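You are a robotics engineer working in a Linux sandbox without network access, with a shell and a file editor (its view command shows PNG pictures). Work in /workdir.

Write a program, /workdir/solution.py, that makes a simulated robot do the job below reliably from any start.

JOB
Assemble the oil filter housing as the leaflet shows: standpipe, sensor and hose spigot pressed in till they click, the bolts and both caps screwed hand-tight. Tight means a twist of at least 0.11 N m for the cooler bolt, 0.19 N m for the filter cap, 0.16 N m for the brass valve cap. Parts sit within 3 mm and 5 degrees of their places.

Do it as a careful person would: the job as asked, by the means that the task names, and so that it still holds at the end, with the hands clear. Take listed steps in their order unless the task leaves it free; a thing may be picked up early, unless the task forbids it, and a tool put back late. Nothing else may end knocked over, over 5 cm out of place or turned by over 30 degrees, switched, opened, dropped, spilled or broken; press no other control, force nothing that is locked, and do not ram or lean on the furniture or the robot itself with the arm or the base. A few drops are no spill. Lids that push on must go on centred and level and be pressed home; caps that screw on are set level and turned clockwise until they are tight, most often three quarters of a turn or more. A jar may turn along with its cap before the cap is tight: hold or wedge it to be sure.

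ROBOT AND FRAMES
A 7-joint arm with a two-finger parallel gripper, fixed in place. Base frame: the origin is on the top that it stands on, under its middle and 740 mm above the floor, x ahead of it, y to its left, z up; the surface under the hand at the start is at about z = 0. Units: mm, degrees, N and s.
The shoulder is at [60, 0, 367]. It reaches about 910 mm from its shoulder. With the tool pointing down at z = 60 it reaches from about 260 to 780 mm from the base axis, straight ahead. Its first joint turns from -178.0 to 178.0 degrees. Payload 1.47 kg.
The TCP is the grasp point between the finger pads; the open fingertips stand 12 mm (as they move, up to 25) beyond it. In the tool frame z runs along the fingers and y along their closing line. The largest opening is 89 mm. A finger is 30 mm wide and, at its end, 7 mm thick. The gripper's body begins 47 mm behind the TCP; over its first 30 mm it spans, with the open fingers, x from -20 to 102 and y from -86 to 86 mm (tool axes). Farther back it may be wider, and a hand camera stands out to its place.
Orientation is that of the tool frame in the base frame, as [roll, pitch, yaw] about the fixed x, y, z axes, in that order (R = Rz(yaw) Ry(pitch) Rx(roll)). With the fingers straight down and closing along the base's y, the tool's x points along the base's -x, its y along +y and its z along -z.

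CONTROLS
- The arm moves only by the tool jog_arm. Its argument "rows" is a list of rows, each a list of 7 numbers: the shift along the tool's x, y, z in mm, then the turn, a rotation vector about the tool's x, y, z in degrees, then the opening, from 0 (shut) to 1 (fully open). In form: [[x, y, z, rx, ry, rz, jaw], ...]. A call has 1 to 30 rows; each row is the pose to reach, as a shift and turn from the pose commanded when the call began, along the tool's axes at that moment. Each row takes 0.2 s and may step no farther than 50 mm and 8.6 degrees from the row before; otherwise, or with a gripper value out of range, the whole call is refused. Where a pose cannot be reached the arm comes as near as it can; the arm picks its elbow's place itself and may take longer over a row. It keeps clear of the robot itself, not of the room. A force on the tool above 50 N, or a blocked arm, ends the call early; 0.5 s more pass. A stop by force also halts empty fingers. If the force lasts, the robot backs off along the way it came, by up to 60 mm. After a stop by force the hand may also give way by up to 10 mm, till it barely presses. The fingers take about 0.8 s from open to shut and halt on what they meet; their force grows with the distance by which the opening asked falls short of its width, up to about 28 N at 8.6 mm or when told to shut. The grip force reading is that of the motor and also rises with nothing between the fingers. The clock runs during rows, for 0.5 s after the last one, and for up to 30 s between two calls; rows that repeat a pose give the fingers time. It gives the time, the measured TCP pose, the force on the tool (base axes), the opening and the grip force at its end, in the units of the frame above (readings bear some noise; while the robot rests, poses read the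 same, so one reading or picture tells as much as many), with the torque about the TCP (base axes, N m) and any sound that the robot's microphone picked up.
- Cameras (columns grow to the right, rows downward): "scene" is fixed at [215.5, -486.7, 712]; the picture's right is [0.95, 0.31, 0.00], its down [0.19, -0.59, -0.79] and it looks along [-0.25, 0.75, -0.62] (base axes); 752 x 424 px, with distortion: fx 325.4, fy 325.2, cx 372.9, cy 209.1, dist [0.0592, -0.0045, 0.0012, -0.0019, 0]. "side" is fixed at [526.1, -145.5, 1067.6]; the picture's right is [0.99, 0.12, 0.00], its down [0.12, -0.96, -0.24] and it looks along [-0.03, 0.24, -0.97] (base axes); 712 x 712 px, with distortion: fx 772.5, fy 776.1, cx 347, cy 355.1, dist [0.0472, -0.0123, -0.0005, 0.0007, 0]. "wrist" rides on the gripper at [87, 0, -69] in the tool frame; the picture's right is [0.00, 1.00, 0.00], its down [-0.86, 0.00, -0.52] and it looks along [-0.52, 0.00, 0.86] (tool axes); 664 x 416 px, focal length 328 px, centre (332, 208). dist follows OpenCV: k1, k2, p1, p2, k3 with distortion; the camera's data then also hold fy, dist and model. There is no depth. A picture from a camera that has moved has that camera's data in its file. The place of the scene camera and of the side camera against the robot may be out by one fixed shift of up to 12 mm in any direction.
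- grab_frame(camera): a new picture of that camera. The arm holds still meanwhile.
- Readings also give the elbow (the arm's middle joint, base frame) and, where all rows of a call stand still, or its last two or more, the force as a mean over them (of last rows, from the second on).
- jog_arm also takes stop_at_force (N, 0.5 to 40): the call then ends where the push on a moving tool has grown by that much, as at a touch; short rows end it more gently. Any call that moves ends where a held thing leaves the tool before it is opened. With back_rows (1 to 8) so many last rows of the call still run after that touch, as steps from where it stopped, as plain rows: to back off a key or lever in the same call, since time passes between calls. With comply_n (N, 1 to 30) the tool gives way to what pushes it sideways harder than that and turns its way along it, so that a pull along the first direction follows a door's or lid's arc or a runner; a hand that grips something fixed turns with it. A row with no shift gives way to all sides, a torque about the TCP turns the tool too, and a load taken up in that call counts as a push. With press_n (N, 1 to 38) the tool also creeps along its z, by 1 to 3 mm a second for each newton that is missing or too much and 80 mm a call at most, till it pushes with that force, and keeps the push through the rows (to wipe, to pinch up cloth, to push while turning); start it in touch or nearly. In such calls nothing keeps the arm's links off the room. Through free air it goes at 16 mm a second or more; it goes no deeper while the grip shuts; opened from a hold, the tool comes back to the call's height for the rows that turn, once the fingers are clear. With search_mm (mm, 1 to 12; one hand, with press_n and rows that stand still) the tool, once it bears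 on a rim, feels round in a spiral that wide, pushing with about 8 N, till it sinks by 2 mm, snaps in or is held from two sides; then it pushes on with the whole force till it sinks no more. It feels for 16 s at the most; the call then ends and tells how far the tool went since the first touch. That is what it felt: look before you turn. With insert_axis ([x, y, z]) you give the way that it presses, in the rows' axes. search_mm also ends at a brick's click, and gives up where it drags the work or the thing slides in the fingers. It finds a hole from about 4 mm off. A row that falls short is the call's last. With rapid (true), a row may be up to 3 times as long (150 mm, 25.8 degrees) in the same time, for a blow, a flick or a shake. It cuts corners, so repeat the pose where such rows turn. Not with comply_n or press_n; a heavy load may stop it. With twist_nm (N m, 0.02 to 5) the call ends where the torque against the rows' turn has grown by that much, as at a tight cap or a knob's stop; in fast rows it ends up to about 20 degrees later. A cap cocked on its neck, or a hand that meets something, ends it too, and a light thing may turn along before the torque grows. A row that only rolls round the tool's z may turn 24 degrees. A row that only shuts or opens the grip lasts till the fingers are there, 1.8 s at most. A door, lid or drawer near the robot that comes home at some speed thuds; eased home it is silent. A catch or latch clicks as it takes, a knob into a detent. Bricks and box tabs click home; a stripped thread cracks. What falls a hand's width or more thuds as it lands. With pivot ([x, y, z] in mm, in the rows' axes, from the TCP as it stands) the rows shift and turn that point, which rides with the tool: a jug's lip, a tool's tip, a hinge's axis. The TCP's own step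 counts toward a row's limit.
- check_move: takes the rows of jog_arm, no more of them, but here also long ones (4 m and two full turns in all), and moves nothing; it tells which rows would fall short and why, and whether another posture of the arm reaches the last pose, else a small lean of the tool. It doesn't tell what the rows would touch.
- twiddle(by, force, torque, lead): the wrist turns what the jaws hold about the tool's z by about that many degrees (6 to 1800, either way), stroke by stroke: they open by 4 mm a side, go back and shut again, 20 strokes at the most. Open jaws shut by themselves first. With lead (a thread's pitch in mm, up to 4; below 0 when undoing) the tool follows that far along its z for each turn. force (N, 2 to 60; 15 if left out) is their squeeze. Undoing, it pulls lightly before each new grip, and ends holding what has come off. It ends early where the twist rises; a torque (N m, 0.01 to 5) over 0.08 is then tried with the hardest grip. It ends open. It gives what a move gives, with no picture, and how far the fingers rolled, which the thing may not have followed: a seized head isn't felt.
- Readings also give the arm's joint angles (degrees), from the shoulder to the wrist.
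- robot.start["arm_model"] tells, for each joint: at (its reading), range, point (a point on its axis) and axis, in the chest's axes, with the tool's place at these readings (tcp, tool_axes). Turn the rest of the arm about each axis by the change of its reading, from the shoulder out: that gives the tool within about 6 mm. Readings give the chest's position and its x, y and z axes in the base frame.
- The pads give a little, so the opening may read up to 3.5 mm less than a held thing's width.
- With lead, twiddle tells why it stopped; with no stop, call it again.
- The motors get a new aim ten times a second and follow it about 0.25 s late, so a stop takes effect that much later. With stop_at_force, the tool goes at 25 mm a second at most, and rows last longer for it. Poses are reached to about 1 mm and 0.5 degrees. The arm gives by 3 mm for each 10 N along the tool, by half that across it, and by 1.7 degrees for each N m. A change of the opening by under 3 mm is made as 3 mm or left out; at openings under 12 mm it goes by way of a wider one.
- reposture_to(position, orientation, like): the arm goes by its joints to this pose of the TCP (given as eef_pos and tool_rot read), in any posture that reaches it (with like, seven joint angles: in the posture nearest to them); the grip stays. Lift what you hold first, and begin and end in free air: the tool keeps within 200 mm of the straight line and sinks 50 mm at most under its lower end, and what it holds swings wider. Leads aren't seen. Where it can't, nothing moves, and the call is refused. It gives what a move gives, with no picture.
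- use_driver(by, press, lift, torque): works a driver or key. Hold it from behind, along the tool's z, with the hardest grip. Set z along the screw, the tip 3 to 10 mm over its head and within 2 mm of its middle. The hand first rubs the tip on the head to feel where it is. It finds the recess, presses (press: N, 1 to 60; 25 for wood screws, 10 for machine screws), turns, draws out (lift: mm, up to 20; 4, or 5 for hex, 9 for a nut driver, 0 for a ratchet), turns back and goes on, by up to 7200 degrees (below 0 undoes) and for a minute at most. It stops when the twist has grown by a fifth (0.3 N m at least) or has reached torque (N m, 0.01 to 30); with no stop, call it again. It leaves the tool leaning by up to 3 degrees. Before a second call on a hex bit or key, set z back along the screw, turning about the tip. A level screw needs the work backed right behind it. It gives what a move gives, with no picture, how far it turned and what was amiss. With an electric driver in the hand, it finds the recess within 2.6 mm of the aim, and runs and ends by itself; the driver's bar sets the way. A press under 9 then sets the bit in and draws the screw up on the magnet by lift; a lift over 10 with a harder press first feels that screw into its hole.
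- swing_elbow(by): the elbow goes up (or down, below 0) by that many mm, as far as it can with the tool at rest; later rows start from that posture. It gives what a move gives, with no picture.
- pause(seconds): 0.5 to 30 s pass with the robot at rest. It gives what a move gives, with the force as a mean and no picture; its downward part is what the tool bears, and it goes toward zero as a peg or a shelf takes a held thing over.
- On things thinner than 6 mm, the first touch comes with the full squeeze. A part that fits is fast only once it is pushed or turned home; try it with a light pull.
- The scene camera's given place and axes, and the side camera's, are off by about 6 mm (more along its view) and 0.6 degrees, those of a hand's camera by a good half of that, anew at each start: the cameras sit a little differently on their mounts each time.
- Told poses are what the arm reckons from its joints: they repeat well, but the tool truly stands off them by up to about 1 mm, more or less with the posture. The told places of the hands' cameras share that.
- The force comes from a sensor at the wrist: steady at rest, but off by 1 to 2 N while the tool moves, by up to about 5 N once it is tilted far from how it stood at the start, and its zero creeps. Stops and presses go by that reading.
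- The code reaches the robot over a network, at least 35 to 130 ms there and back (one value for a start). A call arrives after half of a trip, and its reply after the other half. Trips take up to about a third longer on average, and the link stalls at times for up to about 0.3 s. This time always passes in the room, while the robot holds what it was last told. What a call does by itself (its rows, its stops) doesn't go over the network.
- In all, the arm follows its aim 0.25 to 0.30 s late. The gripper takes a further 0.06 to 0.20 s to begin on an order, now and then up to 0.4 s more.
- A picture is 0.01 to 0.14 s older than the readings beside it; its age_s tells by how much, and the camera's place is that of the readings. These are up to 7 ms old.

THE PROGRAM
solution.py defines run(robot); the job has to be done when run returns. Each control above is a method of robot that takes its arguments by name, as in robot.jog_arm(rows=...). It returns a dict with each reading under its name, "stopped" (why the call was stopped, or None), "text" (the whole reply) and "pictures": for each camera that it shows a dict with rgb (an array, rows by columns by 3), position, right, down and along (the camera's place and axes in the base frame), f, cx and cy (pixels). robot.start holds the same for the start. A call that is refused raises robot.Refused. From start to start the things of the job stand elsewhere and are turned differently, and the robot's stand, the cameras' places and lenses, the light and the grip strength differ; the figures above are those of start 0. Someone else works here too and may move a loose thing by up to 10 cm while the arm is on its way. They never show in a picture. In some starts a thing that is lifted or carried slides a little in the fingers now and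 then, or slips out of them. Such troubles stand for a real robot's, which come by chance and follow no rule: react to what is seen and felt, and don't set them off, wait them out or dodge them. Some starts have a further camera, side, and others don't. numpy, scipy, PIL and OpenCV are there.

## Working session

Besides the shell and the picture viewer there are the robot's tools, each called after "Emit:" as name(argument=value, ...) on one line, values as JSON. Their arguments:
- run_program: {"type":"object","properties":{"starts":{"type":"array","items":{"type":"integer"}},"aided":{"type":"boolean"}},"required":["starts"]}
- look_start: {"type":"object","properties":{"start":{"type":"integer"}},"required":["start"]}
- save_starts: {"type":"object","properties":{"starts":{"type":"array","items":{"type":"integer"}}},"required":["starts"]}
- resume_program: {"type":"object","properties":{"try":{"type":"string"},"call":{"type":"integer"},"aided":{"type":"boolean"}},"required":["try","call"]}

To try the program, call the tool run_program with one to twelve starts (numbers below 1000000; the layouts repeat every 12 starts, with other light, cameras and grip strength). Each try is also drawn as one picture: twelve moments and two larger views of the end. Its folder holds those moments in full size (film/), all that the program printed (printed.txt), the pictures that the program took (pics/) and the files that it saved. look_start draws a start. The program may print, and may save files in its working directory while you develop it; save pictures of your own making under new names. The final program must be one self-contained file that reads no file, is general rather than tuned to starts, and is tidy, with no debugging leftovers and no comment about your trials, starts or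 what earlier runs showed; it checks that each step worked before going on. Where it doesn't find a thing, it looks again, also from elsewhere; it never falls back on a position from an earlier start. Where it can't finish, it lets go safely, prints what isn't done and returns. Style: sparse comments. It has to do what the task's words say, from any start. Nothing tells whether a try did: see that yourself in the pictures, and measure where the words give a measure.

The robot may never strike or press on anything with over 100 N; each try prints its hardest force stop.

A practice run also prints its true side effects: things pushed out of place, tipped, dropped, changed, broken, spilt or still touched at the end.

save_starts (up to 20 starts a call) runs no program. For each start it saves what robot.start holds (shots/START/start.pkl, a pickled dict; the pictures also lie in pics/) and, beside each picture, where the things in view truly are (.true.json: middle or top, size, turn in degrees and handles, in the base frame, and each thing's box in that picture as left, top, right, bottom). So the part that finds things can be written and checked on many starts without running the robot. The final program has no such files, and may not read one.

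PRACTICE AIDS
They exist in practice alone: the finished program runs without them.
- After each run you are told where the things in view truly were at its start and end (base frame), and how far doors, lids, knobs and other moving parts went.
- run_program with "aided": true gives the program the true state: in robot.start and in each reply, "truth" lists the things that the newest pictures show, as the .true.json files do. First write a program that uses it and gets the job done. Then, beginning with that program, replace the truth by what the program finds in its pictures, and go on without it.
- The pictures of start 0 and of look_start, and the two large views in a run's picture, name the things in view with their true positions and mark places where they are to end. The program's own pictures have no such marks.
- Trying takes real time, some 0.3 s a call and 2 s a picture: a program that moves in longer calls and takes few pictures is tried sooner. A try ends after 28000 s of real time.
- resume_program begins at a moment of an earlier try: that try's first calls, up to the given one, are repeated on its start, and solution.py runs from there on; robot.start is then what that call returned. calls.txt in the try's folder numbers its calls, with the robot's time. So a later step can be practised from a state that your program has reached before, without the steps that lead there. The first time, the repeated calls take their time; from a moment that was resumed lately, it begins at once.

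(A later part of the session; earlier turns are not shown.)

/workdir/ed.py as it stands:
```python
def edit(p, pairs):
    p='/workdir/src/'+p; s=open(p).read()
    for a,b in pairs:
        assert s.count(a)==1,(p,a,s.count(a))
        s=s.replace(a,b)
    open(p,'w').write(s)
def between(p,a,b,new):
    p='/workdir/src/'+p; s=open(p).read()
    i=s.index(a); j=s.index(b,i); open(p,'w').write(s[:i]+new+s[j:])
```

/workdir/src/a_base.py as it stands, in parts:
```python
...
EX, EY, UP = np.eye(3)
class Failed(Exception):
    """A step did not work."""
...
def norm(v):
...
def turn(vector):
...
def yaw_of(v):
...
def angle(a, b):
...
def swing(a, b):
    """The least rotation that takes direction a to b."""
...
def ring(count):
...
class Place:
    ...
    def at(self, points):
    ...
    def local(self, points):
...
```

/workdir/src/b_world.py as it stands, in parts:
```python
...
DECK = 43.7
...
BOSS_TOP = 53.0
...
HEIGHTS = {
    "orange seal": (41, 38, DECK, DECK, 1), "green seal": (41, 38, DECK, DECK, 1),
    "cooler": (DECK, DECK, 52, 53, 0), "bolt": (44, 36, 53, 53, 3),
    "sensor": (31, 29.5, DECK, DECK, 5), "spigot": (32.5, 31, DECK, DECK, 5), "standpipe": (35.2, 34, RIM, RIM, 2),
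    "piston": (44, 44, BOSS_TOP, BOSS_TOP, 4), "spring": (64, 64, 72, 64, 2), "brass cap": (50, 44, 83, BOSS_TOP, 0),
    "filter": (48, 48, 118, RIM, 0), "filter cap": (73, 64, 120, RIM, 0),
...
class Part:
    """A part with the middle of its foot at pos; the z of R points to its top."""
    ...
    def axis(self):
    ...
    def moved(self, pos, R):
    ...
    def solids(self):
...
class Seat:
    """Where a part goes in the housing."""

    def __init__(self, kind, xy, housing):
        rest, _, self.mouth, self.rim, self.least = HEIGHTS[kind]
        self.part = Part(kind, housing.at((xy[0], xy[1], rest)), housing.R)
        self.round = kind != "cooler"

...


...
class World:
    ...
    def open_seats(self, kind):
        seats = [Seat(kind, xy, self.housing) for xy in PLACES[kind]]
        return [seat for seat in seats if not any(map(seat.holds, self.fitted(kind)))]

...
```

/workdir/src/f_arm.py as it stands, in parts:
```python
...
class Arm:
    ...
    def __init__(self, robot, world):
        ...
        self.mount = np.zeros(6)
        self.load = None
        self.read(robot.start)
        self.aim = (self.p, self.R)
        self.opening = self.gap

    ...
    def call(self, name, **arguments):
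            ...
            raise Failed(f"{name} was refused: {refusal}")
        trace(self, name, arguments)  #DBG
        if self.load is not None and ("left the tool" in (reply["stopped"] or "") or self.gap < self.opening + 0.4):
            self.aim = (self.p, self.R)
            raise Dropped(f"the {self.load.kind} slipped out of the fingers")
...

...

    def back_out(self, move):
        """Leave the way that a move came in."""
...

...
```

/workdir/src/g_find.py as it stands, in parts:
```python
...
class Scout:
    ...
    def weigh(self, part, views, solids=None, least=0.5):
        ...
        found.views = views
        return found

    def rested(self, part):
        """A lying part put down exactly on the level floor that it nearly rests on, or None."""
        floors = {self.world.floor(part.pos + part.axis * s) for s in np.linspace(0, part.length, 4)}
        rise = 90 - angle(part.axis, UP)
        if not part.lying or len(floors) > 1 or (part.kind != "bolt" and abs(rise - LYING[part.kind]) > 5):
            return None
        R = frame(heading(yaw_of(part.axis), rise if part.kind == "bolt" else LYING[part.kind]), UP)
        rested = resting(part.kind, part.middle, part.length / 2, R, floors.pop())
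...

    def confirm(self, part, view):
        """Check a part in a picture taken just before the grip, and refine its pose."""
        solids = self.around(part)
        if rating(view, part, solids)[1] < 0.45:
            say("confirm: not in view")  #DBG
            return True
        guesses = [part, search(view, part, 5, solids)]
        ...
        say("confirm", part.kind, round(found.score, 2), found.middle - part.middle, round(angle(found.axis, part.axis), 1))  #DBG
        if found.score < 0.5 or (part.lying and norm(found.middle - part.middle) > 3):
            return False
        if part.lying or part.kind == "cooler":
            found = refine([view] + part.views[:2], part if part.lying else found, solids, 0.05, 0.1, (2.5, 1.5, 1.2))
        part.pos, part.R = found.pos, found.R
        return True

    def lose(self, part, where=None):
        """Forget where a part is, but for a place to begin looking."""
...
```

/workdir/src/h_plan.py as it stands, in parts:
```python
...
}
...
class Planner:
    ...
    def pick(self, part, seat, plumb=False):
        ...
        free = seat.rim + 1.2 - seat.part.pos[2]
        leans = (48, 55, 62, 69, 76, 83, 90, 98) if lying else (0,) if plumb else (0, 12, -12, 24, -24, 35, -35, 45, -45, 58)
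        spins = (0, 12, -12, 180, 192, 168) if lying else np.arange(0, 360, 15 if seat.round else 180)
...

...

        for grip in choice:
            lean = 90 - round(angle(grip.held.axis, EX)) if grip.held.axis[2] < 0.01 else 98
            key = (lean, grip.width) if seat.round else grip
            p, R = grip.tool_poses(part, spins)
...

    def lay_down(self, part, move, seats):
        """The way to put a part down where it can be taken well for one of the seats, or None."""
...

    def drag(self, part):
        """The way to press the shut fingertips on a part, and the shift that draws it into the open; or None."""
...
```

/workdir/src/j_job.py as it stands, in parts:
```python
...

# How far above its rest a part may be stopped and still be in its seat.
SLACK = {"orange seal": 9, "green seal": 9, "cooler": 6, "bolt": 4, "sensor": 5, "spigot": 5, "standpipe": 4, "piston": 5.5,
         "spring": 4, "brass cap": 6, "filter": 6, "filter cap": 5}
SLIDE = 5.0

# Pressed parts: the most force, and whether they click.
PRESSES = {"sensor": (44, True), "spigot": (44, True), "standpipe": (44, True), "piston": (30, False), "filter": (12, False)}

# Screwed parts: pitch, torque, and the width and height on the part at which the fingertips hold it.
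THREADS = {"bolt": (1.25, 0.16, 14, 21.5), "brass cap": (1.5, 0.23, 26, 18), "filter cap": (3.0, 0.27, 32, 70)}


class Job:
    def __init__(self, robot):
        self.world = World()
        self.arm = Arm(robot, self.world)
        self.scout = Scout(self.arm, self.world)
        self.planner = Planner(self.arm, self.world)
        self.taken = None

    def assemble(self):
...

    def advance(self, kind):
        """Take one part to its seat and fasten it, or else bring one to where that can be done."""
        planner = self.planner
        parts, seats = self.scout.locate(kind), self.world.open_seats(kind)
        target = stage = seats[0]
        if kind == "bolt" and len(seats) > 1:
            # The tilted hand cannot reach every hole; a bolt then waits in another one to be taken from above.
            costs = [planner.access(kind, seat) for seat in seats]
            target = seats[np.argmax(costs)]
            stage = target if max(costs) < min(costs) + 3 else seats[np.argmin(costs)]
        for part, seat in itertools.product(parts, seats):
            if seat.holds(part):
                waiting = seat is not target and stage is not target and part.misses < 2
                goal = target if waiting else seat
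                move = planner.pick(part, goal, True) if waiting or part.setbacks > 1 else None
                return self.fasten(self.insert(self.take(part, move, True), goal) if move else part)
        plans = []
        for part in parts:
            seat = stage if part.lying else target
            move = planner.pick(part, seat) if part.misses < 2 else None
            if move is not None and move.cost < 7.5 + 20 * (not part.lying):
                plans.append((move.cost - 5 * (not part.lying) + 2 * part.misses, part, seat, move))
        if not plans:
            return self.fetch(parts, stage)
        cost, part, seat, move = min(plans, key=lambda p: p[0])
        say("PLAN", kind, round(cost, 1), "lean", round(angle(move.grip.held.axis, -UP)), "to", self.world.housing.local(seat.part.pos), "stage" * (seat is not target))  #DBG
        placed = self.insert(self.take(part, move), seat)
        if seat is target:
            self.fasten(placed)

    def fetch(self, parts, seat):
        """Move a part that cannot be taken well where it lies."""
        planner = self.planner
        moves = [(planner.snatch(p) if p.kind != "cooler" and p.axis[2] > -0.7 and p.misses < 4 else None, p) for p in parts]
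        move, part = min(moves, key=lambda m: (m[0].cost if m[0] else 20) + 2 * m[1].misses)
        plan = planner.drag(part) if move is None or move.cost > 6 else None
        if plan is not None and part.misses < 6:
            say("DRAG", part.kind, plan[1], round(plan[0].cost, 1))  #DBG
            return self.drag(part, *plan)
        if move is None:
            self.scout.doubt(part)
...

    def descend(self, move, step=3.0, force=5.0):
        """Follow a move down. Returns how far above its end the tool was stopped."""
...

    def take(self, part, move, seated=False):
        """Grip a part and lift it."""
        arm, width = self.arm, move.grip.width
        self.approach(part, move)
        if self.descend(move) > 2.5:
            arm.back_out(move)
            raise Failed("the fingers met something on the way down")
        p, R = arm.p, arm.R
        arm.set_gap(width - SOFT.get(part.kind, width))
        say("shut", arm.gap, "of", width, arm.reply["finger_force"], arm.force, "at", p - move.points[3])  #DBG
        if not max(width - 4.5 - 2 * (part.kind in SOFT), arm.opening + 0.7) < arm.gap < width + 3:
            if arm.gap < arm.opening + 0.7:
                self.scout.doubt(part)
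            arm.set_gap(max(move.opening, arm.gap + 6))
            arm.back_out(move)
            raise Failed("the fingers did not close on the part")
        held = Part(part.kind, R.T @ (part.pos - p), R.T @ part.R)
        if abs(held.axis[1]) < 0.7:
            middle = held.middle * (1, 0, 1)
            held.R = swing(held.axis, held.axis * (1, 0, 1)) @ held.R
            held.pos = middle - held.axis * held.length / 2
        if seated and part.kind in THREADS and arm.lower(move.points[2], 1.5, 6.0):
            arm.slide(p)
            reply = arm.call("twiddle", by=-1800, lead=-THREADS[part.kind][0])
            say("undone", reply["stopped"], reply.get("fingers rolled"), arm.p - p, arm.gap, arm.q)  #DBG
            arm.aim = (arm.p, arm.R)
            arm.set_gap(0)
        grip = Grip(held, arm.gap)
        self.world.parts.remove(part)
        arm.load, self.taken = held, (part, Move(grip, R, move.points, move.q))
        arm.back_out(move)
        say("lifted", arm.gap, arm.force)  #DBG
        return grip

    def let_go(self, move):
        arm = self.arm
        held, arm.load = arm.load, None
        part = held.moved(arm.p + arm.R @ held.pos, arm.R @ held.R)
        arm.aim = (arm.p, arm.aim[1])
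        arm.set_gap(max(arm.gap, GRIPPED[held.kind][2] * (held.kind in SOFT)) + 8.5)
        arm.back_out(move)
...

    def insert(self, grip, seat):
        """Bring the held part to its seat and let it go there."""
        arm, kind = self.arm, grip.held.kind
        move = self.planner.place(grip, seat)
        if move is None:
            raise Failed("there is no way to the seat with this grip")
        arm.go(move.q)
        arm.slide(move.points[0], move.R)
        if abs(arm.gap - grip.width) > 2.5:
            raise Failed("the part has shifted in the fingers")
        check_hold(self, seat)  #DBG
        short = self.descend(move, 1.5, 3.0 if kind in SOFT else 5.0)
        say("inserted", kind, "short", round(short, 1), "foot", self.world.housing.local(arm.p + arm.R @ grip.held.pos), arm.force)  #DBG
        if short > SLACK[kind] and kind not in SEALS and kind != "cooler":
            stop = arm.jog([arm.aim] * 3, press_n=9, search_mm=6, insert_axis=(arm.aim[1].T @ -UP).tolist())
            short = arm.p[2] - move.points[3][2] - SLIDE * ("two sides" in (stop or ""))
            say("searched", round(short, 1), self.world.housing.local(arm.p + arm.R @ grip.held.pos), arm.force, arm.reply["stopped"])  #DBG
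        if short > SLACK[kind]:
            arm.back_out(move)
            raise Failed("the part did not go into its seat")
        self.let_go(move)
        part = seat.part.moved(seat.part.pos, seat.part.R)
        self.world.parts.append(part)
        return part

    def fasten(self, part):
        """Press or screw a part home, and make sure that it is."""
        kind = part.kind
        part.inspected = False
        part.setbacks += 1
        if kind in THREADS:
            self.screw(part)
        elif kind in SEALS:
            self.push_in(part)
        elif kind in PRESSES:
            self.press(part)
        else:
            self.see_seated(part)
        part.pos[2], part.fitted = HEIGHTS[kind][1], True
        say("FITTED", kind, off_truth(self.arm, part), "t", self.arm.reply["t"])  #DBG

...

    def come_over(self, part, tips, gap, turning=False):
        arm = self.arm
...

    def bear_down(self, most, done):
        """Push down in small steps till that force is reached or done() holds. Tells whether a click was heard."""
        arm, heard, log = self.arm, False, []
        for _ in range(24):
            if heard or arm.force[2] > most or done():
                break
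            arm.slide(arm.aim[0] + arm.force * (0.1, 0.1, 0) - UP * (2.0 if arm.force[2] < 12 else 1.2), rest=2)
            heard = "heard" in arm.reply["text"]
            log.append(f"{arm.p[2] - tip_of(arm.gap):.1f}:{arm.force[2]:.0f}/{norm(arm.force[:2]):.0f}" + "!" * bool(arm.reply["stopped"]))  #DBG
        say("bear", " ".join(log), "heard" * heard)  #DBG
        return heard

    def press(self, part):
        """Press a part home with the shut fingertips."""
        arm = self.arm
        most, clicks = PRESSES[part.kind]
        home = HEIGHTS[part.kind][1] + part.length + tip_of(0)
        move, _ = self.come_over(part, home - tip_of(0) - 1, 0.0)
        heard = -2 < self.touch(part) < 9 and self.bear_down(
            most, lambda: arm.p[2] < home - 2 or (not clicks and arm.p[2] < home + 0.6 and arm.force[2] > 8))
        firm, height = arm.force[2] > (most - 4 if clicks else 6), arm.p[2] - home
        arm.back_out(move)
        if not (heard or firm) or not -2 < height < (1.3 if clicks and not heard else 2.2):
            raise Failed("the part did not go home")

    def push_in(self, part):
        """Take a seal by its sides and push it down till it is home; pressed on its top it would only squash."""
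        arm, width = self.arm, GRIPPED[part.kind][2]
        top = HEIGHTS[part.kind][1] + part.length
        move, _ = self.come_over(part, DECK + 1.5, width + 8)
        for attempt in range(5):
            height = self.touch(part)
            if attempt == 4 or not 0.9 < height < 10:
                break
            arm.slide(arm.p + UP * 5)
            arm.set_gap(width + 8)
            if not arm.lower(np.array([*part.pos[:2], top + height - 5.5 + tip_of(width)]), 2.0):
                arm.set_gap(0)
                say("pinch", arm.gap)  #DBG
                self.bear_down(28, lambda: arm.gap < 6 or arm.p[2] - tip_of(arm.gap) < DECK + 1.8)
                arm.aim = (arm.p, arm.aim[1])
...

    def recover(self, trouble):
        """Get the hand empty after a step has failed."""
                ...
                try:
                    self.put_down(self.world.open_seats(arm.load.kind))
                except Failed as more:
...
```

```bash
cd /workdir && cp -r src src_bak3 && python3 - <<'EOF'
from ed import *
edit('b_world.py',[
('''"piston": (44, 44, BOSS_TOP, BOSS_TOP, 4)''','''"piston": (44, 44, BOSS_TOP, BOSS_TOP, 0)'''),
('''    """Where a part goes in the housing."""

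    def __init__(self, kind, xy, housing):
        rest, _, self.mouth, self.rim, self.least = HEIGHTS[kind]
        self.part = Part(kind, housing.at((xy[0], xy[1], rest)), housing.R)
''','''    """Where a part is to stand."""

    def __init__(self, kind, place, xy, heights):
        rest, _, self.mouth, self.rim, self.least = heights
        self.part = Part(kind, place.at((xy[0], xy[1], rest)), place.R)
'''),
("Seat(kind, xy, self.housing) for xy","Seat(kind, self.housing, xy, HEIGHTS[kind]) for xy"),
])
edit('f_arm.py',[
("        self.load = None\n        self.read(robot.start)","        self.load = None\n        self.clicked = False\n        self.read(robot.start)"),
("        trace(self, name, arguments)  #DBG\n","        trace(self, name, arguments)  #DBG\n        self.clicked |= any(\"heard\" in line and \"snap\" in line for line in reply[\"text\"].splitlines())\n"),
("    def back_out(self, move):",'''    def relax(self):
        """Stop pushing: aim at where the tool is."""
        if norm(self.p - self.aim[0]) > 1.5:
            self.slide(self.p, step=5, rest=1)

    def back_out(self, move):'''),
])
edit('g_find.py',[
('''    def confirm(self, part, view):
        """Check a part in a picture taken just before the grip, and refine its pose."""''','''    def confirm(self, part, view):
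        """The part as a picture taken just before the grip shows it, or None if it is not there."""'''),
('''            say("confirm: not in view")  #DBG
            return True''','''            say("confirm: not in view")  #DBG
            return part'''),
('''norm(found.middle - part.middle) > 3):
            return False''','''norm(found.middle - part.middle) > 3):
            return None'''),
('''        part.pos, part.R = found.pos, found.R
        return True

    def lose(''','''        return found

    def review(self, where):
        """Make sure of the loose parts round a point at which the hand has met something."""
        for part in [p for p in self.world.parts if not p.fitted and norm(p.middle - where) < 200]:
            if not self.inspect(part):
                self.lose(part)

    def lose('''),
])
edit('h_plan.py',[
("(48, 55, 62, 69, 76, 83, 90, 98) if lying","(48, 55, 62, 69, 76, 83, 90, 94, 98) if lying"),
("            lean = 90 - round(angle(grip.held.axis, EX)) if grip.held.axis[2] < 0.01 else 98\n","            lean = round(np.degrees(np.arctan2(grip.held.axis[0], -grip.held.axis[2])))\n"),
("    def lay_down(self, part, move, seats):",'''    def stands(self, part):
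        """Places on the bench where a part that has fallen over can be stood up."""
        return [Seat(part.kind, BASE, spot, (0, 0, 0, 0, 0)) for spot in self.free_spots(part)]

    def lay_down(self, part, move, seats):'''),
])
between('j_job.py','# How far above its rest','class Job:','''# How far above its rest a part may be stopped and still be in its seat.
SLACK = {"orange seal": 9, "green seal": 9, "cooler": 6, "bolt": 7, "sensor": 5, "spigot": 5, "standpipe": 4, "piston": 6.5,
         "spring": 4, "brass cap": 6, "filter": 6, "filter cap": 5}
SLIDE = 5.0

# Parts that must not be rubbed over their seat, and the spacing of the places that are tried instead.
HOPS = {"cooler": 1.1, "bolt": 1.7}

# Pressed parts: the most force, and whether they click.
PRESSES = {"sensor": (43, True), "spigot": (43, True), "standpipe": (43, True), "cooler": (10, False), "filter": (12, False)}

# Parts that stand loose: the width and the height on the part at which they are pinched upright.
PINCHES = {"piston": (7, 22), "spring": (13, 10)}

# Screwed parts: pitch, torque, and the width and height on the part at which the fingertips hold it.
THREADS = {"bolt": (1.25, 0.16, 14, 21.5), "brass cap": (1.5, 0.23, 26, 25), "filter cap": (3.0, 0.27, 32, 71.5)}


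''')
between('j_job.py','    def advance(self, kind):','    def descend(self, move','''    def advance(self, kind):
        """Take one part to its seat and fasten it, or else bring one to where that can be done."""
        planner = self.planner
        parts, seats = self.scout.locate(kind), self.world.open_seats(kind)
        target = stage = seats[0]
        if kind == "bolt" and len(seats) > 1:
            # The tilted hand cannot reach every hole; a bolt then waits in another one to be taken from above.
            costs = [planner.access(kind, seat) for seat in seats]
            target = seats[np.argmax(costs)]
            stage = target if max(costs) < min(costs) + 3 else seats[np.argmin(costs)]
        for part, seat in itertools.product(parts, seats):
            if seat.holds(part):
                part.pos[:2] = seat.part.pos[:2] if seat.round else part.pos[:2]
                waiting = seat is not target and stage is not target and part.misses < 2
                goal = target if waiting else seat
                move = planner.pick(part, goal, True) if waiting or part.setbacks > 1 else None
                return self.fasten(self.insert(self.take(part, move, seat.round), goal) if move else part, goal if move else seat)
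        plans = []
        for part in parts:
            for seat in self.next_seats(part, stage if part.lying else target) * (part.misses < 2):
                move = planner.pick(part, seat)
                if move is not None and move.cost < 7.5 + 2 * self.fetches + 20 * (not part.lying):
                    plans.append((move.cost - 5 * (not part.lying) + 2 * part.misses, part, seat, move))
        if not plans:
            return self.fetch(parts, stage)
        cost, part, seat, move = min(plans, key=lambda p: p[0])
        say("PLAN", kind, round(cost, 1), "lean", round(angle(move.grip.held.axis, -UP)), "to", self.world.housing.local(seat.part.pos), "stage" * (seat is not target))  #DBG
        placed = self.insert(self.take(part, move), seat)
        self.fetches = 0
        if seat is target:
            self.fasten(placed, seat)

    def next_seats(self, part, seat):
        """Where a part is to go next: one that has fallen over is stood up first."""
        return self.planner.stands(part) if part.lying and part.kind not in USUALLY_LYING else [seat]

    def fetch(self, parts, seat):
        """Move a part that cannot be taken well where it lies."""
        planner = self.planner
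        self.fetches += 1
        moves = [(planner.snatch(p) if p.kind != "cooler" and p.axis[2] > -0.7 and p.misses < 4 else None, p) for p in parts]
        move, part = min(moves, key=lambda m: (m[0].cost if m[0] else 20) + 2 * m[1].misses)
        plan = planner.drag(part) if move is None or move.cost > 6 or self.fetches % 3 == 0 else None
        if plan is not None and part.misses < 6:
            say("DRAG", part.kind, plan[1], round(plan[0].cost, 1))  #DBG
            return self.drag(part, *plan)
        if move is None:
            self.scout.doubt(part)
            raise Failed("the part is out of the hand's reach")
        say("SNATCH", part.kind, round(move.cost, 1), "width", move.grip.width, move.opening, move.grip.held.middle)  #DBG
        self.take(part, move)
        self.put_down(seat)

    def approach(self, part, move, seated=False):
        """Go over a part, see that it is still there, and shift the move to where it is now."""
        arm = self.arm
        wide = min(OPEN, max(move.opening + 30, 50))
        arm.set_gap(wide if arm_clearance(move.q[None], self.world.solids(), hand_balls(wide))[0] > 5 else move.opening)
        arm.go(move.q)
        arm.slide(move.points[0], move.R)
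        part.inspected = False
        found = self.scout.confirm(part, arm.view())
        if found is None and not part.misses:
            part.misses += 0.5
            raise Failed("the part is not seen where it was")
        part.misses += 1
        if found is not None and not seated:
            T = found.R @ part.R.T if part.kind == "cooler" else swing(part.axis, found.axis)
            move.R, move.points = T @ move.R, move.points + (found.middle + T @ (move.points[-1] - part.middle) - move.points[-1])
            part.pos, part.R = found.pos, found.R
        arm.opening = move.opening
        arm.slide(move.points[0], move.R, rest=3)

''')
between('j_job.py','    def take(self, part, move','    def drag(self, part','''    def take(self, part, move, seated=False):
        """Grip a part and lift it."""
        arm, width = self.arm, move.grip.width
        self.approach(part, move, seated)
        if self.descend(move) > 2.5:
            arm.back_out(move)
            self.scout.review(part.middle)
            raise Failed("the fingers met something on the way down")
        p, R = arm.p, arm.R
        arm.set_gap(width - SOFT.get(part.kind, width))
        say("shut", arm.gap, "of", width, arm.reply["finger_force"], arm.force, "at", p - move.points[3])  #DBG
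        if not max(width - 4.5 - 2 * (part.kind in SOFT), arm.opening + 0.7) < arm.gap < width + 3:
            if arm.gap < arm.opening + 0.7:
                self.scout.doubt(part)
            arm.set_gap(max(move.opening, arm.gap + 6))
            arm.back_out(move)
            raise Failed("the fingers did not close on the part")
        if seated and part.kind in THREADS and arm.lower(move.points[2], 1.5, 6.0):
            # It has caught its thread.
            arm.slide(p)
            reply = arm.call("twiddle", by=-1800, lead=-THREADS[part.kind][0])
            say("undone", reply["stopped"], reply.get("fingers rolled"), arm.p - p, arm.gap, arm.q)  #DBG
            arm.aim = (arm.p, arm.R)
            arm.set_gap(0)
            p, R = np.array([*arm.p[:2], p[2]]), arm.R
        held = Part(part.kind, R.T @ (part.pos - p), R.T @ part.R)
        if abs(held.axis[1]) < 0.7:
            middle = held.middle * (1, 0, 1)
            held.R = swing(held.axis, held.axis * (1, 0, 1)) @ held.R
            held.pos = middle - held.axis * held.length / 2
        grip = Grip(held, arm.gap)
        self.world.parts.remove(part)
        arm.load, arm.clicked, self.taken = held, False, (part, Move(grip, R, move.points, move.q))
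        arm.back_out(move)
        say("lifted", arm.gap, arm.force)  #DBG
        return grip

    def let_go(self, move):
        arm = self.arm
        arm.relax()
        held, arm.load = arm.load, None
        part = held.moved(arm.p + arm.R @ held.pos, arm.R @ held.R)
        arm.set_gap(max(arm.gap, GRIPPED[held.kind][2] * (held.kind in SOFT)) + 8.5)
        arm.back_out(move)
        return part

    def put_down(self, seat):
        """Lay the held part on a free spot, the way it lay when it was taken."""
        arm, (part, taking) = self.arm, self.taken
        move = self.planner.lay_down(part, taking, self.next_seats(part, seat)[:2])
        if move is None:
            raise Failed("there is no free spot on the bench")
        arm.go(move.q)
        arm.slide(move.points[0], move.R)
        short = self.descend(move, 2.0, 4.0)
        part = self.let_go(move)
        say("put down", round(short, 1), part.middle, move.cost)  #DBG
        self.world.parts.append(settled(part))

''')
between('j_job.py','    def insert(self, grip, seat):','    def come_over(','''    def insert(self, grip, seat):
        """Bring the held part to its seat and let it go there."""
        arm, kind = self.arm, grip.held.kind
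        move = self.planner.place(grip, seat)
        if move is None:
            raise Failed("there is no way to the seat with this grip")
        arm.go(move.q)
        arm.slide(move.points[0], move.R)
        if abs(arm.gap - grip.width) > 2.5:
            raise Failed("the part has shifted in the fingers")
        check_hold(self, seat)  #DBG
        short = self.descend(move, 1.5, 3.0 if kind in SOFT else 5.0)
        say("inserted", kind, "short", round(short, 1), "foot", self.world.housing.local(arm.p + arm.R @ grip.held.pos), arm.force)  #DBG
        if SLACK[kind] < short < seat.mouth - seat.part.pos[2] + 9 and seat.mouth and kind not in SEALS:
            short = self.hop_round(move, kind) if kind in HOPS else self.rub_round(move)
            say("searched", round(short, 1), self.world.housing.local(arm.p + arm.R @ grip.held.pos), arm.force, arm.reply["stopped"])  #DBG
        if short > SLACK[kind]:
            arm.relax()
            arm.back_out(move)
            raise Failed("the part did not go into its seat")
        if kind == "piston" and seat.mouth:
            self.bear_down(15, lambda: arm.p[2] < move.points[3][2] + 0.2)
        self.let_go(move)
        part = seat.part.moved(seat.part.pos, seat.part.R)
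        self.world.parts.append(part)
        return part

    def hop_round(self, move, kind):
        """Set the held part down on places round the aim till it sinks in. Returns how far it is short."""
        arm, ahead = self.arm, turn(UP * yaw_of(move.R[:, 2]))
        above = arm.p[2] + 2.5
        for offset in np.vstack([ring(6)[[0, 3, 1, 4, 5, 2]], ring(11) * 2]) @ ahead.T * HOPS[kind]:
            end = move.points[3] + offset
            arm.jog([(np.array([*xy[:2], above]), move.R) for xy in (arm.aim[0], end, end)])
            arm.lower(end, 1.2, 4.0)
            if arm.p[2] - end[2] < SLACK[kind]:
                break
        return arm.p[2] - end[2]

    def rub_round(self, move):
        """Rub the held part round the aim till it sinks in. Returns how far it is short."""
        arm = self.arm
        stop = arm.jog([arm.aim] * 3, press_n=9, search_mm=6, insert_axis=(arm.aim[1].T @ -UP).tolist())
        off = arm.p - move.points[3]
        return off[2] - SLIDE * ("two sides" in (stop or "")) if norm(off[:2]) < 7 else np.inf

    def fasten(self, part, seat):
        """Press or screw a part home, and make sure that it is."""
        kind = part.kind
        part.inspected = False
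        part.setbacks += 1
        if kind in THREADS:
            self.screw(part)
        elif kind in SEALS:
            self.push_in(part)
        elif kind in PINCHES:
            self.straighten(part)
        else:
            self.press(part)
        if kind in ("cooler", "spring"):
            self.see_seated(part, seat)
        part.pos[2], part.fitted = HEIGHTS[kind][1], True
        say("FITTED", kind, off_truth(self.arm, part), "t", self.arm.reply["t"])  #DBG

    def see_seated(self, part, seat):
        if not self.scout.inspect(part):
            self.scout.lose(part)
            raise Failed("the part is not in its seat")
        part.inspected = True
        skew = 0 if seat.round else abs((yaw_of(part.R[:, 0]) - self.world.housing.yaw + 90) % 180 - 90)
        say("seated", part.kind, part.pos - seat.part.pos, round(skew, 2))  #DBG
        if norm((part.pos - seat.part.pos)[:2]) > 2 + 0.4 * part.setbacks or skew > 2:
            raise Failed("the part sits askew")

''')
between('j_job.py','    def bear_down(self','    def recover(self','''    def bear_down(self, most, done):
        """Push down in small steps till that force is reached or done() holds, giving way to forces from the side."""
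        arm, log = self.arm, []
        zero = np.clip(arm.force, -2, 2)
        for _ in range(45):
            if arm.force[2] > most or done():
                break
            stop = arm.slide(arm.aim[0] + (arm.force - zero) * (0.18, 0.18, 0) - UP * (2.0 if arm.force[2] < 12 else 1.3), rest=2)
            log.append(f"{arm.p[2] - tip_of(arm.gap):.1f}:{arm.force[2]:.0f}/{norm(arm.force[:2]):.0f}" + "!" * bool(stop))  #DBG
            if stop:
                break
        say("bear", " ".join(log), "heard" * arm.clicked)  #DBG

    def press(self, part):
        """Press a part home with the shut fingertips."""
        arm = self.arm
        most, clicks = PRESSES[part.kind]
        home = HEIGHTS[part.kind][1] + part.length + tip_of(0)
        move, _ = self.come_over(part, home - tip_of(0) - 1, 0.0)
        if -2 < self.touch(part) < 9:
            self.bear_down(most, lambda: arm.p[2] < home - 2 or (arm.clicked if clicks else arm.p[2] < home + 0.6 and arm.force[2] > 6))
        firm, aim = arm.force[2] > (most - 4 if clicks else 5), arm.aim[0]
        for offset in ring(4) * 3.5:
            if clicks and firm and not arm.clicked and arm.slide(aim + offset, step=2, rest=1):
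                break
        height = arm.p[2] - home
        arm.relax()
        arm.back_out(move)
        clicked = clicks and arm.clicked
        if not (clicked or firm) or not -2 < height < (2.5 if clicked or not clicks else 0.5 + 0.4 * part.setbacks):
            raise Failed("the part did not go home")

    def push_in(self, part):
        """Take a seal by its sides and push it down till it is home; pressed on its top it would only squash."""
        arm, width = self.arm, GRIPPED[part.kind][2]
        top = HEIGHTS[part.kind][1] + part.length
        move, _ = self.come_over(part, DECK + 1.5, width + 8)
        for attempt in range(5):
            height = self.touch(part)
            if attempt == 4 or not 0.9 < height < 10:
                break
            arm.slide(arm.p + UP * 5)
            arm.set_gap(width + 8)
            if not arm.lower(np.array([*part.pos[:2], top + height - 5.5 + tip_of(width)]), 2.0):
                arm.set_gap(0)
                say("pinch", arm.gap)  #DBG
                self.bear_down(28, lambda: arm.gap < 6 or arm.p[2] - tip_of(arm.gap) < DECK + 1.8)
                arm.relax()
                arm.set_gap(width + 8)
            arm.slide(np.array([*part.pos[:2], top + 10 + tip_of(width)]), step=8, rest=1)
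        arm.back_out(move)
        if abs(height) > 2.2:
            raise Failed("the part did not go home")

    def straighten(self, part):
        """Pinch a part from two sides in turn, so that it stands upright; the width tells that it is home."""
        arm, (width, height) = self.arm, PINCHES[part.kind]
        move, arc = self.come_over(part, HEIGHTS[part.kind][1] + height, 24.0, True)
        gaps = []
        for roll in (0, min(arc, 90)) * bool(self.descend(move) < 2):
            arm.slide(move.points[3], turn(-UP * roll) @ move.R, rest=1)
            arm.set_gap(width - 3)
            gaps.append(arm.gap)
            arm.set_gap(24)
        say("straightened", gaps)  #DBG
        arm.back_out(move)
        if not gaps or not width - 2.3 < gaps[-1] < width + 2.5:
            raise Failed("the part does not stand in its seat")

    def screw(self, part):
        """Turn a part down till it is tight."""
        arm, kind = self.arm, part.kind
        pitch, torque, width, height = THREADS[kind]
        rest, home = HEIGHTS[kind][:2]
        move, arc = self.come_over(part, part.pos[2] + height, width + 12, True)
        stop, turns, most = None, 0.0, 0.0
        if self.descend(move) < 2:
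            arm.set_gap(0)
            say("screw grip", arm.gap, arm.force, "arc", arc, arm.q)  #DBG
            if width - 4 < arm.gap < width * 1.16 + 2:
                most = (rest - home) / pitch + 2.5
        while turns < most:
            reply = arm.call("twiddle", by=arc, force=15, torque=torque, lead=pitch)
            say("twiddle", reply.get("fingers rolled"), reply["stopped"], arm.p - move.points[3], arm.force, reply["moment"], arm.gap, arm.q[6])  #DBG
            arm.aim, arm.opening, stop = (arm.p, arm.R), arm.gap, reply["stopped"]
            if stop:
                break
            turns += max(reply.get("fingers rolled", arc), arc / 4) / 360
            down = min(turns * pitch, part.pos[2] - home)
            arm.slide(move.points[3] - UP * down, move.R if arc < 360 else swing(arm.R[:, 2], -UP) @ arm.R, rest=1)
        arm.set_gap(width + 12)
        arm.slide(np.array([*part.pos[:2], rest + part.length + 4 + tip_of(0)]), step=10, rest=1)
        height = self.touch(part) if "twist" in (stop or "") else np.inf
        arm.back_out(move)
        if abs(height) > 2:
            raise Failed("the part did not screw down")

''')
edit('j_job.py',[
("        self.taken = None\n","        self.taken, self.fetches = None, 0\n"),
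("self.put_down(self.world.open_seats(arm.load.kind))","self.put_down(self.world.open_seats(arm.load.kind)[-1])"),
])
EOF
sed -n 30,158p src/a_base.py | grep -n "def \|class " ; grep -n "def ring" -A4 src/a_base.py; grep -n "def heading" -A5 src/a_base.py
```

```text
3:def unit(v):
8:def turn(vector):
12:def turn_of(R):
16:def heading(yaw, rise=0.0):
21:def yaw_of(v):
25:def angle(a, b):
29:def frame(z, x=None):
37:def swing(a, b):
43:def ring(count):
48:class Place:
51:    def __init__(self, origin, yaw):
56:    def at(self, points):
59:    def local(self, points):
70:class View:
73:    def __init__(self, picture, mount=None):
85:    def remount(self, mount):
89:    def project(self, points):
102:    def shows(self, pixels, border=4):
108:    def channels(self):
112:    def map(self, name):
116:    def flatten(self, image, grid):
123:def level_grid(low, high, step, z):
128:def blur(image, sigma):
72:def ring(count):
73-    t = np.linspace(0, 2 * np.pi, count, endpoint=False)
74-    return np.column_stack([np.cos(t), np.sin(t), 0 * t])
75-
76-
45:def heading(yaw, rise=0.0):
46-    yaw, rise = np.radians(yaw), np.radians(rise)
47-    return np.array([np.cos(yaw) * np.cos(rise), np.sin(yaw) * np.cos(rise), np.sin(rise)])
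48-
49-
50-def yaw_of(v):
```

```bash
cd /workdir && ls && wc -l src/*
```

```text
build.py
carve.py
dev.py
ed.py
head.py
kin0.py
meas.py
mon.sh
pics
runs
shots
show.py
solution.py
src
src_bak1
src_bak2
src_bak3
start0
t_bolts.py
t_det.py
t_end.py
t_feat.py
t_fetch.py
t_ik.py
t_ins.py
t_map.py
t_plan.py
t_prof.py
t_seq.py
t_station.py
t_tmp.py
t_why.py
t_worlds.py
tr.py
util.py
v
x_e1.py
x_e2.py
x_find.py
x_lab.py
x_noise.py
x_survey.py
x_try.py
   158 src/a_base.py
   272 src/b_world.py
   319 src/c_motion.py
   301 src/d_vision.py
   250 src/e_parts.py
   185 src/f_arm.py
   303 src/g_find.py
   373 src/h_plan.py
   438 src/j_job.py
    54 src/y_debug.py
  2653 total
## Session 6
Bolt grips need a fine grid (0.5). Full run costs ~120 s CPU.
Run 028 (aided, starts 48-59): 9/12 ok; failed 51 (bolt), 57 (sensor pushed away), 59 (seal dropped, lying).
```

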